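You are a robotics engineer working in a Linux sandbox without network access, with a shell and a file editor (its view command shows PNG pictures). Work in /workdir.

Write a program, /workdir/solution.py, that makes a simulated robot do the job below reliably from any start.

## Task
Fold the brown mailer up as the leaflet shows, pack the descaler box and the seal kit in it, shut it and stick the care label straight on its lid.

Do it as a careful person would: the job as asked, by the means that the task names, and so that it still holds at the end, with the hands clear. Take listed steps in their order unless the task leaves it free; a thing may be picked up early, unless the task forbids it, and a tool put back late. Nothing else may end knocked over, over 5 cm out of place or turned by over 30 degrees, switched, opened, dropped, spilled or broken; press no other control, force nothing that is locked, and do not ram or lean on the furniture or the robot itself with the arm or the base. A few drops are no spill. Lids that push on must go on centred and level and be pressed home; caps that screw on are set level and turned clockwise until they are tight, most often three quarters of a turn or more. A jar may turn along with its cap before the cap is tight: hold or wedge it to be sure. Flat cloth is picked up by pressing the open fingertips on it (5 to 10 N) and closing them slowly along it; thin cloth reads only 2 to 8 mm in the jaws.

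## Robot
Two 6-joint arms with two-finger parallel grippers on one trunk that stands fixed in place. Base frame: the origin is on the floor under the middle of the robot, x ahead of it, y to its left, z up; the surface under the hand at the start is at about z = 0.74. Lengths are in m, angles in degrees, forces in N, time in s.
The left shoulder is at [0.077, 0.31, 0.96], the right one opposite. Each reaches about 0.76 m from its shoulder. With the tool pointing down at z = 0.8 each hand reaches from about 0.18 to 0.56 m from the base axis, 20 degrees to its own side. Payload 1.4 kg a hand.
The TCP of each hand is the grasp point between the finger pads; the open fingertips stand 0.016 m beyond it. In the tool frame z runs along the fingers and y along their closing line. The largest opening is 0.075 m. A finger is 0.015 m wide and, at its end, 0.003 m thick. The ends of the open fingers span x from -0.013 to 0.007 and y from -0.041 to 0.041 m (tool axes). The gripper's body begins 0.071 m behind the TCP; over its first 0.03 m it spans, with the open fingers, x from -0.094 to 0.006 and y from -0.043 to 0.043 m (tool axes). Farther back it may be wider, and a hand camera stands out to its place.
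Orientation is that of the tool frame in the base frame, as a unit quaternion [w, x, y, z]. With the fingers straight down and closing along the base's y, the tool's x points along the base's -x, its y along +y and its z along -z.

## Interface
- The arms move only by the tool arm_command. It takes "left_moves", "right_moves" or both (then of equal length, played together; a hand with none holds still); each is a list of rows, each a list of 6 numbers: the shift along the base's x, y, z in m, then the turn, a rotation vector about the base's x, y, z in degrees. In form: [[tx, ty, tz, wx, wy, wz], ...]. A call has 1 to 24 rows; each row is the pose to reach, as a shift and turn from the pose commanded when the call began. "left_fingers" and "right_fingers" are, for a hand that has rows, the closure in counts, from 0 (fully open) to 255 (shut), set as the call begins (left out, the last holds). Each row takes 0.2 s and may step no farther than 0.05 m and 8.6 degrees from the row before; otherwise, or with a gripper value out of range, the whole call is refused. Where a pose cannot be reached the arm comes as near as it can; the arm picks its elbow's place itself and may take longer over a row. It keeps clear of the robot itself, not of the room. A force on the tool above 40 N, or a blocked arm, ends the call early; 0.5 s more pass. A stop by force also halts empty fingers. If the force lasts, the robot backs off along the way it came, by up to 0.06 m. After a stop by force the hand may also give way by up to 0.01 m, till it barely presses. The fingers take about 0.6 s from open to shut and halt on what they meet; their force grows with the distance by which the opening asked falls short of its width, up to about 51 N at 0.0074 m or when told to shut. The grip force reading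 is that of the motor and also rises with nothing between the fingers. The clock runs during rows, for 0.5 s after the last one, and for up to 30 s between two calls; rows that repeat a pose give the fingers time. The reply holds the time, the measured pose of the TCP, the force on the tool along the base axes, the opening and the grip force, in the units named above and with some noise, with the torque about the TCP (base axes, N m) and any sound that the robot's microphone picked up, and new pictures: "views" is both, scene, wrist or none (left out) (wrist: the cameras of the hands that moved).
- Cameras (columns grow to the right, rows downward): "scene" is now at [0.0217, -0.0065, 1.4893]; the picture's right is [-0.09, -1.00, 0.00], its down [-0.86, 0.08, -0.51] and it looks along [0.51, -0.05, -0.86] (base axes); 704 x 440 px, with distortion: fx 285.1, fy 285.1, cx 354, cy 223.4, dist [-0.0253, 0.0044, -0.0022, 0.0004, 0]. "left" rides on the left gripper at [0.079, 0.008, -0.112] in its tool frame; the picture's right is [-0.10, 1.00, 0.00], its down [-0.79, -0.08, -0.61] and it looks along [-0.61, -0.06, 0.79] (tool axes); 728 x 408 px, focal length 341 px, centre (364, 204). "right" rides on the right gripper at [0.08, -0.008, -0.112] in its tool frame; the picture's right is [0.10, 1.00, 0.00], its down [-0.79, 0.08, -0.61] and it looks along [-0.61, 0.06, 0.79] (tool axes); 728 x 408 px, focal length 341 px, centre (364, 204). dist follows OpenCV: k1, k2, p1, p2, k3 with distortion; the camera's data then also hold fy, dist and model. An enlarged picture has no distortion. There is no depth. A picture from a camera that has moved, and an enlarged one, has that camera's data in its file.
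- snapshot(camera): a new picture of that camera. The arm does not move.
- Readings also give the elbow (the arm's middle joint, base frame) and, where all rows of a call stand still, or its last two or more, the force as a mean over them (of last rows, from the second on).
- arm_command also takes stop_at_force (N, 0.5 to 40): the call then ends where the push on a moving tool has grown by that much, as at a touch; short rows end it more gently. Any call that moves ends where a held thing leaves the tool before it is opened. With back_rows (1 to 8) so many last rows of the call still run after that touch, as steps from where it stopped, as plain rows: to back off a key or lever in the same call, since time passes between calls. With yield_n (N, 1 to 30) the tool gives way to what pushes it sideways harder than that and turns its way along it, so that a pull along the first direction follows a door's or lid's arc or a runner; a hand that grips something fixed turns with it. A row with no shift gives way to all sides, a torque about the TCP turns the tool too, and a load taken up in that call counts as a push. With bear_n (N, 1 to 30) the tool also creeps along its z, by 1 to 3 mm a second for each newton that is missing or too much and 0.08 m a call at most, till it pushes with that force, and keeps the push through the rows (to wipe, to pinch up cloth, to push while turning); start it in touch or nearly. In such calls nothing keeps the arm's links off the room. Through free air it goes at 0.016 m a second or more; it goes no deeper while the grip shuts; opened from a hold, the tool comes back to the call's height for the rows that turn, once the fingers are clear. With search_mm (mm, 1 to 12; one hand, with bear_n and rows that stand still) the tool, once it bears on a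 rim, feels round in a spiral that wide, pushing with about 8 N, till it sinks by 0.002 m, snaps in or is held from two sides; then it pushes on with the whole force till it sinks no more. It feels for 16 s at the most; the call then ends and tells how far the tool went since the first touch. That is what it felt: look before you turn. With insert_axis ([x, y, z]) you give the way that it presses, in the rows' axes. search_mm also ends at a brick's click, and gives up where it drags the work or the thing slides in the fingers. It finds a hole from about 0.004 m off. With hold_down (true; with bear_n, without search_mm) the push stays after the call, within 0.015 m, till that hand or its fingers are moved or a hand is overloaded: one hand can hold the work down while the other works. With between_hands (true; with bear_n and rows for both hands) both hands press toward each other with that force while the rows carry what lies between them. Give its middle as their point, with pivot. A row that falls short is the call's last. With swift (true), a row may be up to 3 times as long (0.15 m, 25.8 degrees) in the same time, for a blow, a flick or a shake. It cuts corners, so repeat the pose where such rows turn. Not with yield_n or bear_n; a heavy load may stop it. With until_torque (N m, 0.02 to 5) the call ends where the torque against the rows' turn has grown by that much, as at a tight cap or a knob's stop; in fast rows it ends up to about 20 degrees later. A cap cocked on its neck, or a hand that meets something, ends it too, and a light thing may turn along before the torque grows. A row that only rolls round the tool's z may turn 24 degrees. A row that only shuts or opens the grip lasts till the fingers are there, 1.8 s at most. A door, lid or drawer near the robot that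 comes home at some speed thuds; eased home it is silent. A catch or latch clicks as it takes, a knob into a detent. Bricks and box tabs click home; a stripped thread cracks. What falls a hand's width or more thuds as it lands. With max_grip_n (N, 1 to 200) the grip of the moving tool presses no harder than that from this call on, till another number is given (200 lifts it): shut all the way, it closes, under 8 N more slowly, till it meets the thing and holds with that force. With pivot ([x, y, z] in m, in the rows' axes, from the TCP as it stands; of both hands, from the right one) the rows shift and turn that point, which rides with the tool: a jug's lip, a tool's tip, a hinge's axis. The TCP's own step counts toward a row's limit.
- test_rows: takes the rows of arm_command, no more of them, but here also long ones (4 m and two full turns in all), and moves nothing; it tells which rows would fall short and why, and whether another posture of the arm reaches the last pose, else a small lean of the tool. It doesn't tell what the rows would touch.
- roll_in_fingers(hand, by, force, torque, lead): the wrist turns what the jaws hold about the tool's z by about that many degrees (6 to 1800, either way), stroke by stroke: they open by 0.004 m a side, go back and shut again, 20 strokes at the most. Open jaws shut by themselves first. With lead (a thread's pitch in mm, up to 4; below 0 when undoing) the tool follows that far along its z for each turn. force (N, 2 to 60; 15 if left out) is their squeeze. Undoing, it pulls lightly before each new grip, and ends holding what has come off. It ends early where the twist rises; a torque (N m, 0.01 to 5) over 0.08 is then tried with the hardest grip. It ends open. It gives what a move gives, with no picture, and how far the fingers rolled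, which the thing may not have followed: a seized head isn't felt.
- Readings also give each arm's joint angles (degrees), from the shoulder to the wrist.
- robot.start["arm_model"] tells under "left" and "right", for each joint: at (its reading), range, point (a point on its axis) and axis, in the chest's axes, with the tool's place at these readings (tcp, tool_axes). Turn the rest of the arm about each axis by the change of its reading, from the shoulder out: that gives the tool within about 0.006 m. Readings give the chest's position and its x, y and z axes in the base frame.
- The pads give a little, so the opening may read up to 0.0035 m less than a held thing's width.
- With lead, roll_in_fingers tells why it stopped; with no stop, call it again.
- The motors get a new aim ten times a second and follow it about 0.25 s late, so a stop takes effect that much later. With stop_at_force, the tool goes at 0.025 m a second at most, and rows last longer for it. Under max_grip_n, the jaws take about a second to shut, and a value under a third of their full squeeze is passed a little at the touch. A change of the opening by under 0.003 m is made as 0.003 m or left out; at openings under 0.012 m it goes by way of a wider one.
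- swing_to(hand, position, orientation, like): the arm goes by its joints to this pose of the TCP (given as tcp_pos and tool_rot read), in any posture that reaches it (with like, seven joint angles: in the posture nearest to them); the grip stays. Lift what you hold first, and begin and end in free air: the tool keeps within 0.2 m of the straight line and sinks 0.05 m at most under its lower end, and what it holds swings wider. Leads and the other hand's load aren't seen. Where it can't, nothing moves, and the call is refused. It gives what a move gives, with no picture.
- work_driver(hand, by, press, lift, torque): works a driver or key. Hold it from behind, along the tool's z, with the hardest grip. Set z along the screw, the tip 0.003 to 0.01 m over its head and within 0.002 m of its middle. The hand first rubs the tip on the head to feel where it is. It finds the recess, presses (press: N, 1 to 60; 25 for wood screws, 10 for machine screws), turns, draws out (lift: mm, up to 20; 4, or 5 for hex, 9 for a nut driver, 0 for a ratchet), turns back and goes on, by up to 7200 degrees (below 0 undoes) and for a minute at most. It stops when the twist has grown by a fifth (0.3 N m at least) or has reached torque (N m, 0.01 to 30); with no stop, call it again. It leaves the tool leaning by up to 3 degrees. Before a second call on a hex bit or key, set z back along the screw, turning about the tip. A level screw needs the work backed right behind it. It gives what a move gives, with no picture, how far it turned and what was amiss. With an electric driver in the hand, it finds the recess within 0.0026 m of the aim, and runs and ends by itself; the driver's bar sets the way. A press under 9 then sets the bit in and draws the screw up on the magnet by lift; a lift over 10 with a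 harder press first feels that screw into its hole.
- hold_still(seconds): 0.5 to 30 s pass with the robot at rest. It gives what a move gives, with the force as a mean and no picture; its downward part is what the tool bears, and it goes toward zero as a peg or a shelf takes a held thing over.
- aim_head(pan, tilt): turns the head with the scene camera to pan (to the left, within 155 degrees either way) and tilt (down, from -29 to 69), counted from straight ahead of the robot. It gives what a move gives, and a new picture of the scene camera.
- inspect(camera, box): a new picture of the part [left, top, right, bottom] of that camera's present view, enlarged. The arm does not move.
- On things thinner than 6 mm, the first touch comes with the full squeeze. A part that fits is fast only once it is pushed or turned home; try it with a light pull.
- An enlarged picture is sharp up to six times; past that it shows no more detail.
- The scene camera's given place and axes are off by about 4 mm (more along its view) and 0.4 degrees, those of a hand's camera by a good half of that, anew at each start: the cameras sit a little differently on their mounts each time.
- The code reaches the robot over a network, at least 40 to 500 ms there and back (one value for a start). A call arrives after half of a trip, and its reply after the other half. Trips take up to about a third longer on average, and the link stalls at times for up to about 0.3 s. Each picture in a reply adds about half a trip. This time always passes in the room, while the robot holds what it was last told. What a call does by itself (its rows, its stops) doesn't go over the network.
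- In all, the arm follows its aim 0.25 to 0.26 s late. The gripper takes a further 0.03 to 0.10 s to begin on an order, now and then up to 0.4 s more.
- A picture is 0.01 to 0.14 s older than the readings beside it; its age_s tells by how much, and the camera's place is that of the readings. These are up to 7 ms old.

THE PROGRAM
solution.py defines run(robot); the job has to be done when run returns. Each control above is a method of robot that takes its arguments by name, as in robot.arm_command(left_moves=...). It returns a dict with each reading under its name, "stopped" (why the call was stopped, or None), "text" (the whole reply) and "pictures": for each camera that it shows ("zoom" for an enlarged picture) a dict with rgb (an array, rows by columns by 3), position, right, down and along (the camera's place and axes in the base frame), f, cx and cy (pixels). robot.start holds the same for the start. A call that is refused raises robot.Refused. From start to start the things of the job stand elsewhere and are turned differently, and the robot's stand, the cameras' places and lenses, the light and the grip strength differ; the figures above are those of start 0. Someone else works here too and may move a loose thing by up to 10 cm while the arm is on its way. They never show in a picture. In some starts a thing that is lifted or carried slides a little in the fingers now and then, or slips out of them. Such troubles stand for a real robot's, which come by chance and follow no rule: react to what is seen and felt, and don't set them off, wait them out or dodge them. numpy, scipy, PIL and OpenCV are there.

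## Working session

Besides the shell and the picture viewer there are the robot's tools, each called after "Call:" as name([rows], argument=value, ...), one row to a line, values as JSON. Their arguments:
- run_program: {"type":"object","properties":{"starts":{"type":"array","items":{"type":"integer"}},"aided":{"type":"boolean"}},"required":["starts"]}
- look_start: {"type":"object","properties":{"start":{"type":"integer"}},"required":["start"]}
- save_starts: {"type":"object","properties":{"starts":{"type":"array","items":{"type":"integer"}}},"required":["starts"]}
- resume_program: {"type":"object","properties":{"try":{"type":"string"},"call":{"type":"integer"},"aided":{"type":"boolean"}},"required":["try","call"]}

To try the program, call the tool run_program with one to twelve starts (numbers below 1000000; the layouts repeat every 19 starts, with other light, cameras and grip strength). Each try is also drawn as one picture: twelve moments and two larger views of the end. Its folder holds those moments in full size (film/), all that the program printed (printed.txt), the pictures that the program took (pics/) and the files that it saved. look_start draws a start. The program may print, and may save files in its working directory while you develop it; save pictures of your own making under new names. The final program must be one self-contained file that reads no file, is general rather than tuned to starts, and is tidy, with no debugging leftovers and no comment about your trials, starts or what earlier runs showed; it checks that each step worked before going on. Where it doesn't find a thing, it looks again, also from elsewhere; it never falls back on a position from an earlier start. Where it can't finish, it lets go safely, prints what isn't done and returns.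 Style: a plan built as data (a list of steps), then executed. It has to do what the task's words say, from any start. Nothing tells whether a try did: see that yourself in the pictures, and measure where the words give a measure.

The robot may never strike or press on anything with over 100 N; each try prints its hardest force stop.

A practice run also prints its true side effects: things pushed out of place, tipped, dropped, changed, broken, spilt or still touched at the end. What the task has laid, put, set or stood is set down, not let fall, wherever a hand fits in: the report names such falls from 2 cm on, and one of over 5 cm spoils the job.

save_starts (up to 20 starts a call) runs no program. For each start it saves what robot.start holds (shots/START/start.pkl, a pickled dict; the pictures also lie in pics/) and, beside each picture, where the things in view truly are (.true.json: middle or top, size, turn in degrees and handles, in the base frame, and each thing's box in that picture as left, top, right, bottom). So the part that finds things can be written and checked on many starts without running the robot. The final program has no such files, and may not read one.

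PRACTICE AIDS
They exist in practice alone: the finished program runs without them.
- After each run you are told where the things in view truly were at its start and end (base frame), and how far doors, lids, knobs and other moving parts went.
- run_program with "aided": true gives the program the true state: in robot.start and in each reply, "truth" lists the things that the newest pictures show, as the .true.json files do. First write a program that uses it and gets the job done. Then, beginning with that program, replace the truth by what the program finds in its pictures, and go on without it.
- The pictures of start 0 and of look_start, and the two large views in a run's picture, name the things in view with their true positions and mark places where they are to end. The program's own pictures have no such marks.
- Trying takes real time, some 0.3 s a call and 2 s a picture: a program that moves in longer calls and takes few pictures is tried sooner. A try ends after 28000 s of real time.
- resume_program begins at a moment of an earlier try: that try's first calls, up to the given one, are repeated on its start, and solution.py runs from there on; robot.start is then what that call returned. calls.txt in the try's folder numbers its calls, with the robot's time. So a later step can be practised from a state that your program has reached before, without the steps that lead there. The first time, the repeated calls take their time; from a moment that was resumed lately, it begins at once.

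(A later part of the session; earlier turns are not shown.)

```bash
cd /workdir && ls && ls src lib exp tools scratch && wc -l src/* lib/*
```

```text
__pycache__
b.sh
exp
last.sh
lib
pics
runs
scratch
shots
solution.py
src
start0
tools
exp:
e1.py
e10.py
e11.py
e12.py
e13.py
e14.py
e15.py
e16.py
e17.py
e18.py
e19.py
e2.py
e20.py
e21.py
e22.py
e23.py
e24.py
e25.py
e26.py
e27.py
e28.py
e29.py
e3.py
e30.py
e31.py
e32.py
e33.py
e34.py
e35.py
e36.py
e37.py
e38.py
e39.py
e4.py
e40.py
e5.py
e6.py
e7.py
e8.py
e9.py

lib:
x0.py
x1.py
x2.py
x3.py
x4.py
x5.py
x6.py
x7.py

scratch:
a.png
b.png
calib.pkl
ear.py
ear2.py
f_0_left.png
f_0_right.png
f_10_left.png
f_10_right.png
f_11_left.png
f_11_right.png
f_12_left.png
f_12_right.png
f_13_left.png
f_13_right.png
f_14_left.png
f_14_right.png
f_15_left.png
f_15_right.png
f_16_left.png
f_16_right.png
f_17_left.png
f_17_right.png
f_18_left.png
f_18_right.png
f_1_left.png
f_1_right.png
f_2_left.png
f_2_right.png
f_3_left.png
f_3_right.png
f_4_left.png
f_4_right.png
f_5_left.png
f_5_right.png
f_6_left.png
f_6_right.png
f_7_left.png
f_7_right.png
f_8_left.png
f_8_right.png
f_9_left.png
f_9_right.png
gd.pkl
gs.pkl
lab_ik.py
lay.py
m.png
m0.png
m1.png
p1.py
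reach.py
t.py
t_arm.py
top.py
x4_old.py

src:
a_geometry.py
b_arm.py
c_motion.py

tools:
calib_fit.py
calib_study.py
chk.py
fresh.py
geo.py
gfit.py
gfit2.py
gfit3.py
ll.py
montage.py
ta.py
tl.py
util.py
  201 src/a_geometry.py
  117 src/b_arm.py
  167 src/c_motion.py
   75 lib/x0.py
   57 lib/x1.py
  181 lib/x2.py
   91 lib/x3.py
  104 lib/x4.py
   60 lib/x5.py
   46 lib/x6.py
   14 lib/x7.py
 1113 total
```

```bash
cd /workdir && cat src/a_geometry.py src/b_arm.py
```

```text
"""Folds a card mailer with two arms, packs it, shuts it and sticks a label on its lid.

Lengths are in mm, with z counted from the table top, and angles in degrees.
The mailer's frame has u along its length to the right and v toward its lid.
"""
import re
from collections import namedtuple

import cv2
import numpy as np
from scipy.ndimage import distance_transform_edt, map_coordinates
from scipy.optimize import least_squares
from scipy.sparse import coo_matrix
from scipy.sparse.csgraph import dijkstra
from scipy.spatial.transform import Rotation

RIGHT, LEFT = 1, -1
HAND = {RIGHT: "right", LEFT: "left"}


class Trouble(Exception):
    """Something keeps a step from going on."""


# ---------------------------------------------------------------- geometry

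def vec(*values):
    return np.array(values, float)


X, Y, Z = np.eye(3)
TABLE_TOP = vec(0, 0, 740)


def sin(degrees):
    return np.sin(np.radians(degrees))


def cos(degrees):
    return np.cos(np.radians(degrees))


def wrap(degrees, period=360):
    return (degrees + period / 2) % period - period / 2


def heading(direction):
    return np.degrees(np.arctan2(direction[..., 1], direction[..., 0]))


def turn(axis, degrees):
    """Rotation matrix about a unit axis, or a stack of them for an array of angles."""
    cross = np.array([[0, -axis[2], axis[1]], [axis[2], 0, -axis[0]], [-axis[1], axis[0], 0]])
    angle = np.radians(degrees)[..., None, None]
    return np.eye(3) + np.sin(angle) * cross + (1 - np.cos(angle)) * (cross @ cross)


def from_rotvec(degrees):
    return Rotation.from_rotvec(np.radians(degrees)).as_matrix()


def to_rotvec(matrix):
    return np.degrees(Rotation.from_matrix(matrix).as_rotvec())


def apply(matrices, vectors):
    return (matrices @ vectors[..., None])[..., 0]


def along_outline(corners, spacing):
    """Evenly spaced points on the edges of a closed polygon, and the edges' directions."""
    points, directions = [], []
    for start, end in zip(corners, np.roll(corners, -1, 0)):
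        length = np.linalg.norm(end - start)
        count = int(length / spacing) if length > 2 * spacing else 0
        points += [start + (end - start) * (k + .5) / count for k in range(count)]
        directions += [(end - start) / length] * count
    return np.array(points), np.array(directions)


def rectangle(length, width, z=0):
    return vec((-1, -1, 1), (1, -1, 1), (1, 1, 1), (-1, 1, 1)) * (length / 2, width / 2, z)


class Frame:
    """A place and a heading on the table."""

    def __init__(self, x, y, yaw):
        self.pose = vec(x, y, wrap(yaw))
        self.origin, self.yaw, self.axes = vec(x, y, 0), wrap(yaw), turn(Z, yaw)

    def out(self, points):
        return self.origin + np.asarray(points) @ self.axes.T

    def into(self, points):
        return (np.asarray(points) - self.origin) @ self.axes

    def shifted(self, u, v, yaw=0):
        return Frame(*self.out((u, v, 0))[:2], self.yaw + yaw)

    def gap_to(self, other):
        """How far apart two frames are, with a degree counted as 2 mm."""
        return max(np.linalg.norm(self.origin - other.origin), 2 * abs(wrap(self.yaw - other.yaw)))


AHEAD = Frame(0, 0, -90)


class View(namedtuple("View", "rgb place axes focal centre distortion")):
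    """A picture with the camera that took it."""

    @classmethod
    def of(cls, picture):
        axes = np.array([picture["right"], picture["down"], picture["along"]], float).T
        return cls(picture["rgb"], np.array(picture["position"]) * 1000 - TABLE_TOP, axes,
                   vec(picture["f"], picture.get("fy", picture["f"])), vec(picture["cx"], picture["cy"]),
                   picture.get("dist"))

    def moved(self, change):
        return self._replace(place=self.place + change[:3], axes=from_rotvec(change[3:]) @ self.axes)

    def project(self, points):
        seen = (points - self.place) @ self.axes
        x, y = np.moveaxis(seen[..., :2] / np.maximum(seen[..., 2:], 1), -1, 0)
        if self.distortion is not None:
            k1, k2, p1, p2, k3 = self.distortion
            r2 = x * x + y * y
            gain = 1 + r2 * (k1 + r2 * (k2 + r2 * k3))
            x, y = (x * gain + 2 * p1 * x * y + p2 * (r2 + 2 * x * x),
                    y * gain + p1 * (r2 + 2 * y * y) + 2 * p2 * x * y)
        return self.centre + self.focal * np.stack([x, y], -1)

    def sample(self, image, pixels):
        """The image's values at these pixels; nan outside the picture."""
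        return map_coordinates(image, [pixels[..., 1] - .5, pixels[..., 0] - .5], order=1, cval=np.nan)


# ---------------------------------------------------------------- the mailer's blank

Panel = namedtuple("Panel", "parent hinge axis corners")
EAR = [(78.4, 47.8), (115.5, 47.8), (119.8, 52), (119.8, 86.8), (95, 101.4), (78.4, 102.4)]
WING = [(72.8, 106), (80, 106.9), (89, 110), (97.5, 115.5), (106, 123), (114, 132.5), (122.5, 144),
        (122.5, 171.5), (72.8, 189)]
TUCK = [(68.7, 194), (68.7, 225), (67, 233.5), (62.3, 240.6), (55, 245.3), (46.7, 247)]
NOTCH = [(0, -93.6), (5.2, -95), (9, -98.7), (10.3, -103.8), (78.4, -103.8)]
HALF_CARD = .75


def flat(corners, side=RIGHT):
    return np.array([(side * u, v, 0) for u, v in corners], float)


def symmetric(right_half):
    left_half = [corner for corner in right_half[::-1] if corner[0]]
    return np.vstack([flat(right_half), flat(left_half, LEFT)])


def part(name, side):
    return f"{HAND[side]} {name}"


def make_panels():
    panels = {
        "floor": Panel(None, None, None, symmetric([(80.6, -46), (80.6, 46)])),
        "front wall": Panel("floor", -46 * Y, -X, symmetric(NOTCH + [(78.4, -46)])),
        "back wall": Panel("floor", 46 * Y, X, symmetric([(78.4, 46), (78.4, 103.8)])),
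        "lid": Panel("back wall", 103.8 * Y, X, symmetric([(72.8, 103.8), (72.8, 194)])),
        "tuck flap": Panel("lid", 194 * Y, X, symmetric(TUCK))}
    for side in HAND:
        for name, parent, u, corners in (
                ("front ear", "front wall", 78.4, [(u, -v) for u, v in EAR]),
                ("back ear", "back wall", 78.4, EAR),
                ("lid wing", "lid", 72.8, WING),
                ("outer wall", "floor", 80.6, [(80.6, -46.8), (138.7, -46.8), (138.7, 46.8), (80.6, 46.8)]),
                ("wall top", part("outer wall", side), 138.7,
                 [(138.7, -43.7), (143.7, -43.5), (143.7, 43.5), (138.7, 43.7)]),
                ("inner wall", part("wall top", side), 143.7,
                 [(143.7, -43.5), (199.6, -41), (199.6, 41), (143.7, 43.5)])):
            panels[part(name, side)] = Panel(parent, side * u * X, -side * Y, flat(corners, side))
    return panels


PANELS = make_panels()
OUTLINE = HALF_CARD * Z + symmetric(
    NOTCH + [(u, -v) for u, v in EAR[:0:-1]]
    + [(115.5, -46.8), (138.7, -46.8), (138.7, -43.7), (199.6, -41), (199.6, 41), (138.7, 43.7), (138.7, 46.8),
       (115.5, 46.8)] + EAR[1:] + WING[1:] + [(72.8, 194)] + TUCK)
EDGE_POINTS, EDGE_DIRECTIONS = along_outline(OUTLINE, 3)


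def placements(angles):
    """Rotation and shift of each panel when the creases stand at these angles."""
    placed = {"floor": (np.eye(3), HALF_CARD * Z)}
    for name, panel in PANELS.items():
        if panel.parent:
            rotation, shift = placed[panel.parent]
            folded = rotation @ turn(panel.axis, angles.get(name, 0))
            placed[name] = folded, shift + (rotation - folded) @ panel.hinge
    return placed


# ---------------------------------------------------------------- the arms

SHOULDER_OFFSET, UPPER_ARM, FOREARM, WRIST = 20, 264, vec(245, 0, 60), 74
TOOL_AT_ZERO = np.column_stack([-Z, Y, X])
WRIST_TO_TCP = vec(43.9, 0, 166.4)
FINGERTIP = vec(.5, 0, 16)
LINK_MASSES = vec(1.47, .98, .47, .4, .6)
JOINT_STIFFNESS = vec(80, 80, 80, 20, 10, 10) * 1000
JOINT_FRICTION = vec(.14, .4, .24, .33, .22, .18)
# An arm's errors: joint offsets, the shoulder's shift and turn, the camera's, and four joints' sag.
USUAL_ERRORS = np.r_[np.zeros(18), .05, .08, .35, .3]
ERROR_SPREAD = vec(.7, .7, .7, 2, 2, 2.5, 6, 6, 4, .6, .6, .6, 2, 2, 2, .22, .22, .22, .06, .08, .35, .3)
Sighting = namedtuple("Sighting", "joints mount_place mount_axes place axes weight")


class Arm:
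    """Kinematics of one arm, as its motors read it and as its hand camera shows it to be."""

    def __init__(self, side, start):
        model = start["arm_model"][HAND[side]]
        chest = np.array(start["chest position"]) * 1000 - TABLE_TOP
        self.base = chest + np.array(model["point"][0]) * (1000, 1000, 0)
        ranges = np.delete(np.array(model["range"]), 2, 0) - vec(0, 0, 90, 0, 90, 0)[:, None]
        self.low, self.high = np.sort(ranges * vec(side, 1, 1, 1, side, side)[:, None]).T
        self.errors = USUAL_ERRORS
        self.sightings = []

    def chain(self, joints):
        """Points on the six joint axes with the TCP after them, the axes, and the tool's orientation."""
        yaw, shoulder, elbow, pitch, swing, roll = np.moveaxis(joints, -1, 0)
        plane = turn(Z, yaw)
        wrist = plane @ turn(Y, shoulder + elbow + pitch)
        tool = wrist @ turn(Z, -swing) @ turn(X, roll) @ TOOL_AT_ZERO
        links = [np.broadcast_to(self.base, tool.shape[:-1]), plane @ X * SHOULDER_OFFSET,
                 plane @ turn(Y, shoulder) @ Z * UPPER_ARM, plane @ turn(Y, shoulder + elbow) @ FOREARM,
                 wrist @ X * WRIST, np.zeros(tool.shape[:-1]), tool @ WRIST_TO_TCP]
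        axes = [plane @ Z, plane @ Y, plane @ Y, plane @ Y, -wrist @ Z, tool @ Z]
        return np.cumsum(links, 0), np.array(axes), tool

    def forward(self, joints):
        points, _, tool = self.chain(joints)
        return points[-1], tool

    def inverse(self, tcp, tool):
        """Joint angles for poses of the TCP; nan where they are out of reach."""
        wrist = tcp - tool @ WRIST_TO_TCP - self.base
        yaw = heading(wrist)
        rest = turn(Z, -yaw) @ tool @ TOOL_AT_ZERO.T
        swing = np.arcsin(np.clip(-rest[..., 1, 0], -1, 1))
        slope = np.arctan2(-rest[..., 2, 0], rest[..., 0, 0])
        roll = np.arctan2(-rest[..., 1, 2], rest[..., 1, 1])
        out = np.hypot(wrist[..., 0], wrist[..., 1]) - SHOULDER_OFFSET - WRIST * np.cos(slope)
        up = wrist[..., 2] + WRIST * np.sin(slope)
        forearm = np.linalg.norm(FOREARM)
        cosine = (out ** 2 + up ** 2 - UPPER_ARM ** 2 - forearm ** 2) / (2 * UPPER_ARM * forearm)
        bend = np.arccos(np.where(np.abs(cosine) < 1, cosine, np.nan))
        shoulder = np.arctan2(out, up) - np.arctan2(forearm * np.sin(bend), UPPER_ARM + forearm * cosine)
        elbow = bend - np.arctan2(FOREARM[0], FOREARM[2])
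        return np.stack([yaw, *np.degrees([shoulder, elbow, wrap(slope - shoulder - elbow, 2 * np.pi), swing, roll])], -1)

    def margin(self, joints):
        """Degrees left to the nearest joint limit."""
        return np.nan_to_num(np.minimum(joints - self.low, self.high - joints).min(-1), nan=-90)

    def torques(self, joints, force, point):
        """Joint torques that push with this force at this point of the tool."""
        points, axes, tool = self.chain(joints)
        lever = points[-1] + apply(tool, point) - points[:6]
        return np.moveaxis((np.cross(lever, force) * axes).sum(-1), 0, -1)

    def slack(self, joints, errors):
        """How far each joint truly stands from its reading."""
        points, axes, tool = self.chain(joints)
        middles = [*(points[1:4] + points[2:5]) / 2, points[5], points[5] + tool @ Z * 85]
        slack = errors[:6] + 0 * joints
        for joint in (1, 2, 3, 4):
            moment = sum(np.cross(middle - points[joint], -.00981 * mass * Z)
                         for middle, mass in zip(middles[joint - 1:], LINK_MASSES[joint - 1:]))
            slack[..., joint] += errors[17 + joint] * (moment * axes[joint]).sum(-1)
        return slack

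    def true_pose(self, joints, errors=None):
        errors = self.errors if errors is None else errors
        tcp, tool = self.forward(joints + self.slack(joints, errors))
        askew = from_rotvec(errors[9:12])
        return self.base + errors[6:9] + (tcp - self.base) @ askew.T, askew @ tool

    def joints_for(self, tcp, tool):
        """The joint readings at which the TCP truly is at these poses."""
        askew = from_rotvec(self.errors[9:12])
        joints = self.inverse(self.base + (tcp - self.base - self.errors[6:9]) @ askew, askew.T @ tool)
        return joints - self.slack(joints - self.errors[:6], self.errors)

    def camera_pose(self, joints, mount_place, mount_axes, errors):
        tcp, tool = self.true_pose(joints, errors)
        return tcp + apply(tool, mount_place + errors[12:15]), tool @ from_rotvec(errors[15:18]) @ mount_axes

    def mount(self, view, joints):
        tcp, tool = self.forward(joints)
        return (view.place - tcp) @ tool, tool.T @ view.axes

    def true_view(self, view, joints):
        place, axes = self.camera_pose(joints, *self.mount(view, joints), self.errors)
        return view._replace(place=place, axes=axes)

    def learn(self):
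        """Fits the arm's errors to the camera poses that were measured."""
        seen = Sighting(*map(np.array, zip(*self.sightings)))

        def misfit(errors):
            place, axes = self.camera_pose(seen.joints, seen.mount_place, seen.mount_axes, errors)
            off = np.hstack([place - seen.place, to_rotvec(axes @ seen.axes.transpose(0, 2, 1))])
            return np.r_[(errors - USUAL_ERRORS) / ERROR_SPREAD, apply(seen.weight, off).ravel()]

        self.errors = least_squares(misfit, self.errors, loss="soft_l1", f_scale=2, max_nfev=15).x
```

```bash
cd /workdir && cat src/c_motion.py
```

```text
# ---------------------------------------------------------------- motion

# A waypoint puts a point of the fingertips (touch, from their middle) at a place and pushes with a force.
# Waypoints are written for the right hand, and mirrored for the left. A plain number is a straight rise.
Way = namedtuple("Way", "at tool force touch", defaults=((0, 0, 0), (0, 0)))
Move = namedtuple("Move", "ways jaws step wait grip", defaults=(None, 25, 0, None))
Rows = namedtuple("Rows", "tcp tool force point")
POINTING_DOWN = np.diag([-1., 1, -1])
OPEN = 75


def aim(yaw=0, tilt=0, lean=0):
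    """The tool pointing down, its camera yawed from the front to its own side, its top tilted outward
    and leant toward the lid."""
    return turn(Y, tilt) @ turn(X, -lean) @ turn(Z, 90 + yaw) @ POINTING_DOWN


def move(side, ways, jaws=None, **options):
    return Move({side: ways}, jaws, **options)


def interpolate(state, ways, side, step, swivel=6):
    """Rows that lead from a state (TCP, tool, force) through the waypoints."""
    tcp, tool, force = state
    mirror, rows = vec(side, 1, 1), []
    for way in ways:
        if isinstance(way, Way):
            point = FINGERTIP + (way.touch[0], side * way.touch[1], 0)
            at, to_tool, to_force = mirror * way.at, mirror[:, None] * way.tool * (1, side, 1), mirror * way.force
        else:
            point = FINGERTIP
            at, to_tool, to_force = (tcp + tool @ point) * (1, 1, 0) + way * Z, tool, np.zeros(3)
        start, swing = tcp + tool @ point, to_rotvec(to_tool @ tool.T)
        spans = (np.linalg.norm(at - start) / step, np.linalg.norm(swing) / swivel, np.linalg.norm(to_force - force) / 2.5)
        count = max(1, int(np.ceil(max(spans) - 1e-6)))
        share = np.arange(1, count + 1)[:, None] / count
        tools = from_rotvec(share * swing) @ tool
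        rows.append((start + share * (at - start) - tools @ point, tools, force + share * (to_force - force),
                     np.tile(point, (count, 1))))
        tcp, tool, force = (values[-1] for values in rows[-1][:3])
    return Rows(*map(np.concatenate, zip(*rows)))


def in_steps(start, poses):
    """The poses, with others put between wherever a step is longer than the robot takes."""
    steps = []
    for tcp, tool in poses:
        shift, swing = tcp - start[0], to_rotvec(tool @ start[1].T)
        count = int(max(np.linalg.norm(shift) / 49, np.linalg.norm(swing) / 8.5)) + 1
        steps += [(start[0] + shift * k / count, from_rotvec(swing * k / count) @ start[1]) for k in range(1, count + 1)]
        start = tcp, tool
    return steps


class Rig:
    """Drives both arms to true poses, allowing for their errors, friction and softness."""

    def __init__(self, robot):
        self.robot, self.reply = robot, robot.start
        self.arms = {side: Arm(side, robot.start) for side in HAND}
        self.commanded = {side: self.reading(side) for side in HAND}
        self.joints = {side: self.read_joints(side) for side in HAND}
        self.drift = {side: np.zeros(6) for side in HAND}
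        self.force = {side: np.zeros(3) for side in HAND}
        self.clicks = 0

    def call(self, name, **arguments):
        try:
            reply = getattr(self.robot, name)(**arguments)
        except self.robot.Refused as refusal:
            raise Trouble(f"{name} was refused: {refusal}")
        if "left_tcp_pos" in reply:
            self.reply = reply
        self.clicks += len(re.findall(r"heard:.*click", reply.get("text", "")))
        return reply

    def reading(self, side):
        w, x, y, z = self.reply[f"{HAND[side]}_tool_rot"]
        return np.array(self.reply[f"{HAND[side]}_tcp_pos"]) * 1000 - TABLE_TOP, Rotation.from_quat([x, y, z, w]).as_matrix()

    def read_joints(self, side):
        return self.arms[side].inverse(*self.reading(side))

    def opening(self, side):
        return self.reply[f"{HAND[side]}_grip_width"] * 1000

    def state(self, side, frame):
        """Where the hand was last sent, in a frame."""
        tcp, tool = self.arms[side].true_pose(self.joints[side])
        return frame.into(tcp), frame.axes.T @ tool, self.force[side] @ frame.axes

    def hand_view(self, side):
        picture = self.call("snapshot", camera=HAND[side])["pictures"][HAND[side]]
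        return View.of(picture)

    def play(self, moves, frame):
        for each in moves:
            tracks = {}
            for side, ways in each.ways.items():
                rows = interpolate(self.state(side, frame), ways, side, each.step)
                joints = self.arms[side].joints_for(frame.out(rows.tcp), frame.axes @ rows.tool)
                if self.arms[side].margin(joints).min() < 0:
                    raise Trouble(f"the {HAND[side]} hand cannot reach that far")
                tracks[side] = joints, rows.force @ frame.axes.T, rows.point
            options = {} if each.grip is None else {"max_grip_n": each.grip}
            if each.jaws is not None:
                options.update({f"{HAND[side]}_fingers": round(255 * (1 - each.jaws / OPEN)) for side in tracks})
            self.send({side: self.commands(side, *track) for side, track in tracks.items()}, each.wait, options)

    def commands(self, side, joints, forces, points):
        """Poses to command so that the soft joints come to these angles and push with these forces."""
        arm, leads = self.arms[side], []
        for row in joints:
            self.drift[side] = np.clip(self.drift[side] + (row - self.joints[side]) / .15, -1, 1)
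            self.joints[side] = row
            leads.append(self.drift[side] * JOINT_FRICTION)
        self.force[side] = forces[-1]
        pushes = np.degrees(arm.torques(joints, forces, points) / JOINT_STIFFNESS)
        return list(zip(*arm.forward(np.clip(joints + leads + pushes, arm.low + .3, arm.high - .3))))

    def send(self, tracks, wait=0, options=None):
        tracks = {side: in_steps(self.commanded[side], poses) for side, poses in tracks.items()}
        count = max(map(len, tracks.values())) + wait
        tracks = {side: poses + poses[-1:] * (count - len(poses)) for side, poses in tracks.items()}
        done = 0
        while done < count:
            arguments, before = dict(options or {}), dict(self.commanded)
            for side, poses in tracks.items():
                tcp0, tool0 = self.commanded[side]
                arguments[f"{HAND[side]}_moves"] = [[*map(float, (tcp - tcp0) / 1000), *map(float, to_rotvec(tool @ tool0.T))]
                                                    for tcp, tool in poses[done:done + 24]]
            reply = self.call("arm_command", **arguments)
            self.commanded.update({side: poses[done:done + 24][-1] for side, poses in tracks.items()})
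            stopped = reply["stopped"] or ""
            if "held thing" in stopped:
                # Such a stop leaves both hands commanded to where they stand, so both are sent on afresh.
                done += int(re.search(r"row (\d+)", stopped)[1])
                self.commanded = {side: self.reading(side) for side in HAND}
                self.send({side: [tracks[side][done - 1] if side in tracks else before[side]] for side in HAND})
            elif stopped or re.search(r"short|out of reach|would meet", reply["text"]):
                self.start_from_readings()
                raise Trouble(stopped or "a hand fell short of its path")
            else:
                done += 24

    def start_from_readings(self):
        for side in HAND:
            self.commanded[side], self.joints[side] = self.reading(side), self.read_joints(side)
            self.drift[side], self.force[side] = np.zeros(6), np.zeros(3)

    def travel(self, side, way, frame):
        """Goes by the joints to a far pose, no lower than the lower end."""
        arm = self.arms[side]
        rows = interpolate(self.state(side, frame), [way], side, 1000, 360)
        start, end = self.joints[side], arm.joints_for(frame.out(rows.tcp[-1]), frame.axes @ rows.tool[-1])
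        if arm.margin(end) < 0:
            raise Trouble(f"the {HAND[side]} hand cannot reach that far")
        joints = np.linspace(start, end, int(np.abs(end - start).max() / 4) + 3)
        tcp, tool = arm.forward(joints)
        for lift in (1, .75, .5, .25, 0):
            raised = arm.inverse(tcp + lift * np.outer(np.maximum(tcp[[0, -1], 2].min() - tcp[:, 2], 0), Z), tool)
            if arm.margin(raised).min() >= 0:
                joints = raised
                break
        self.send({side: self.commands(side, joints[1:], np.zeros((len(joints) - 1, 3)), FINGERTIP)})
```

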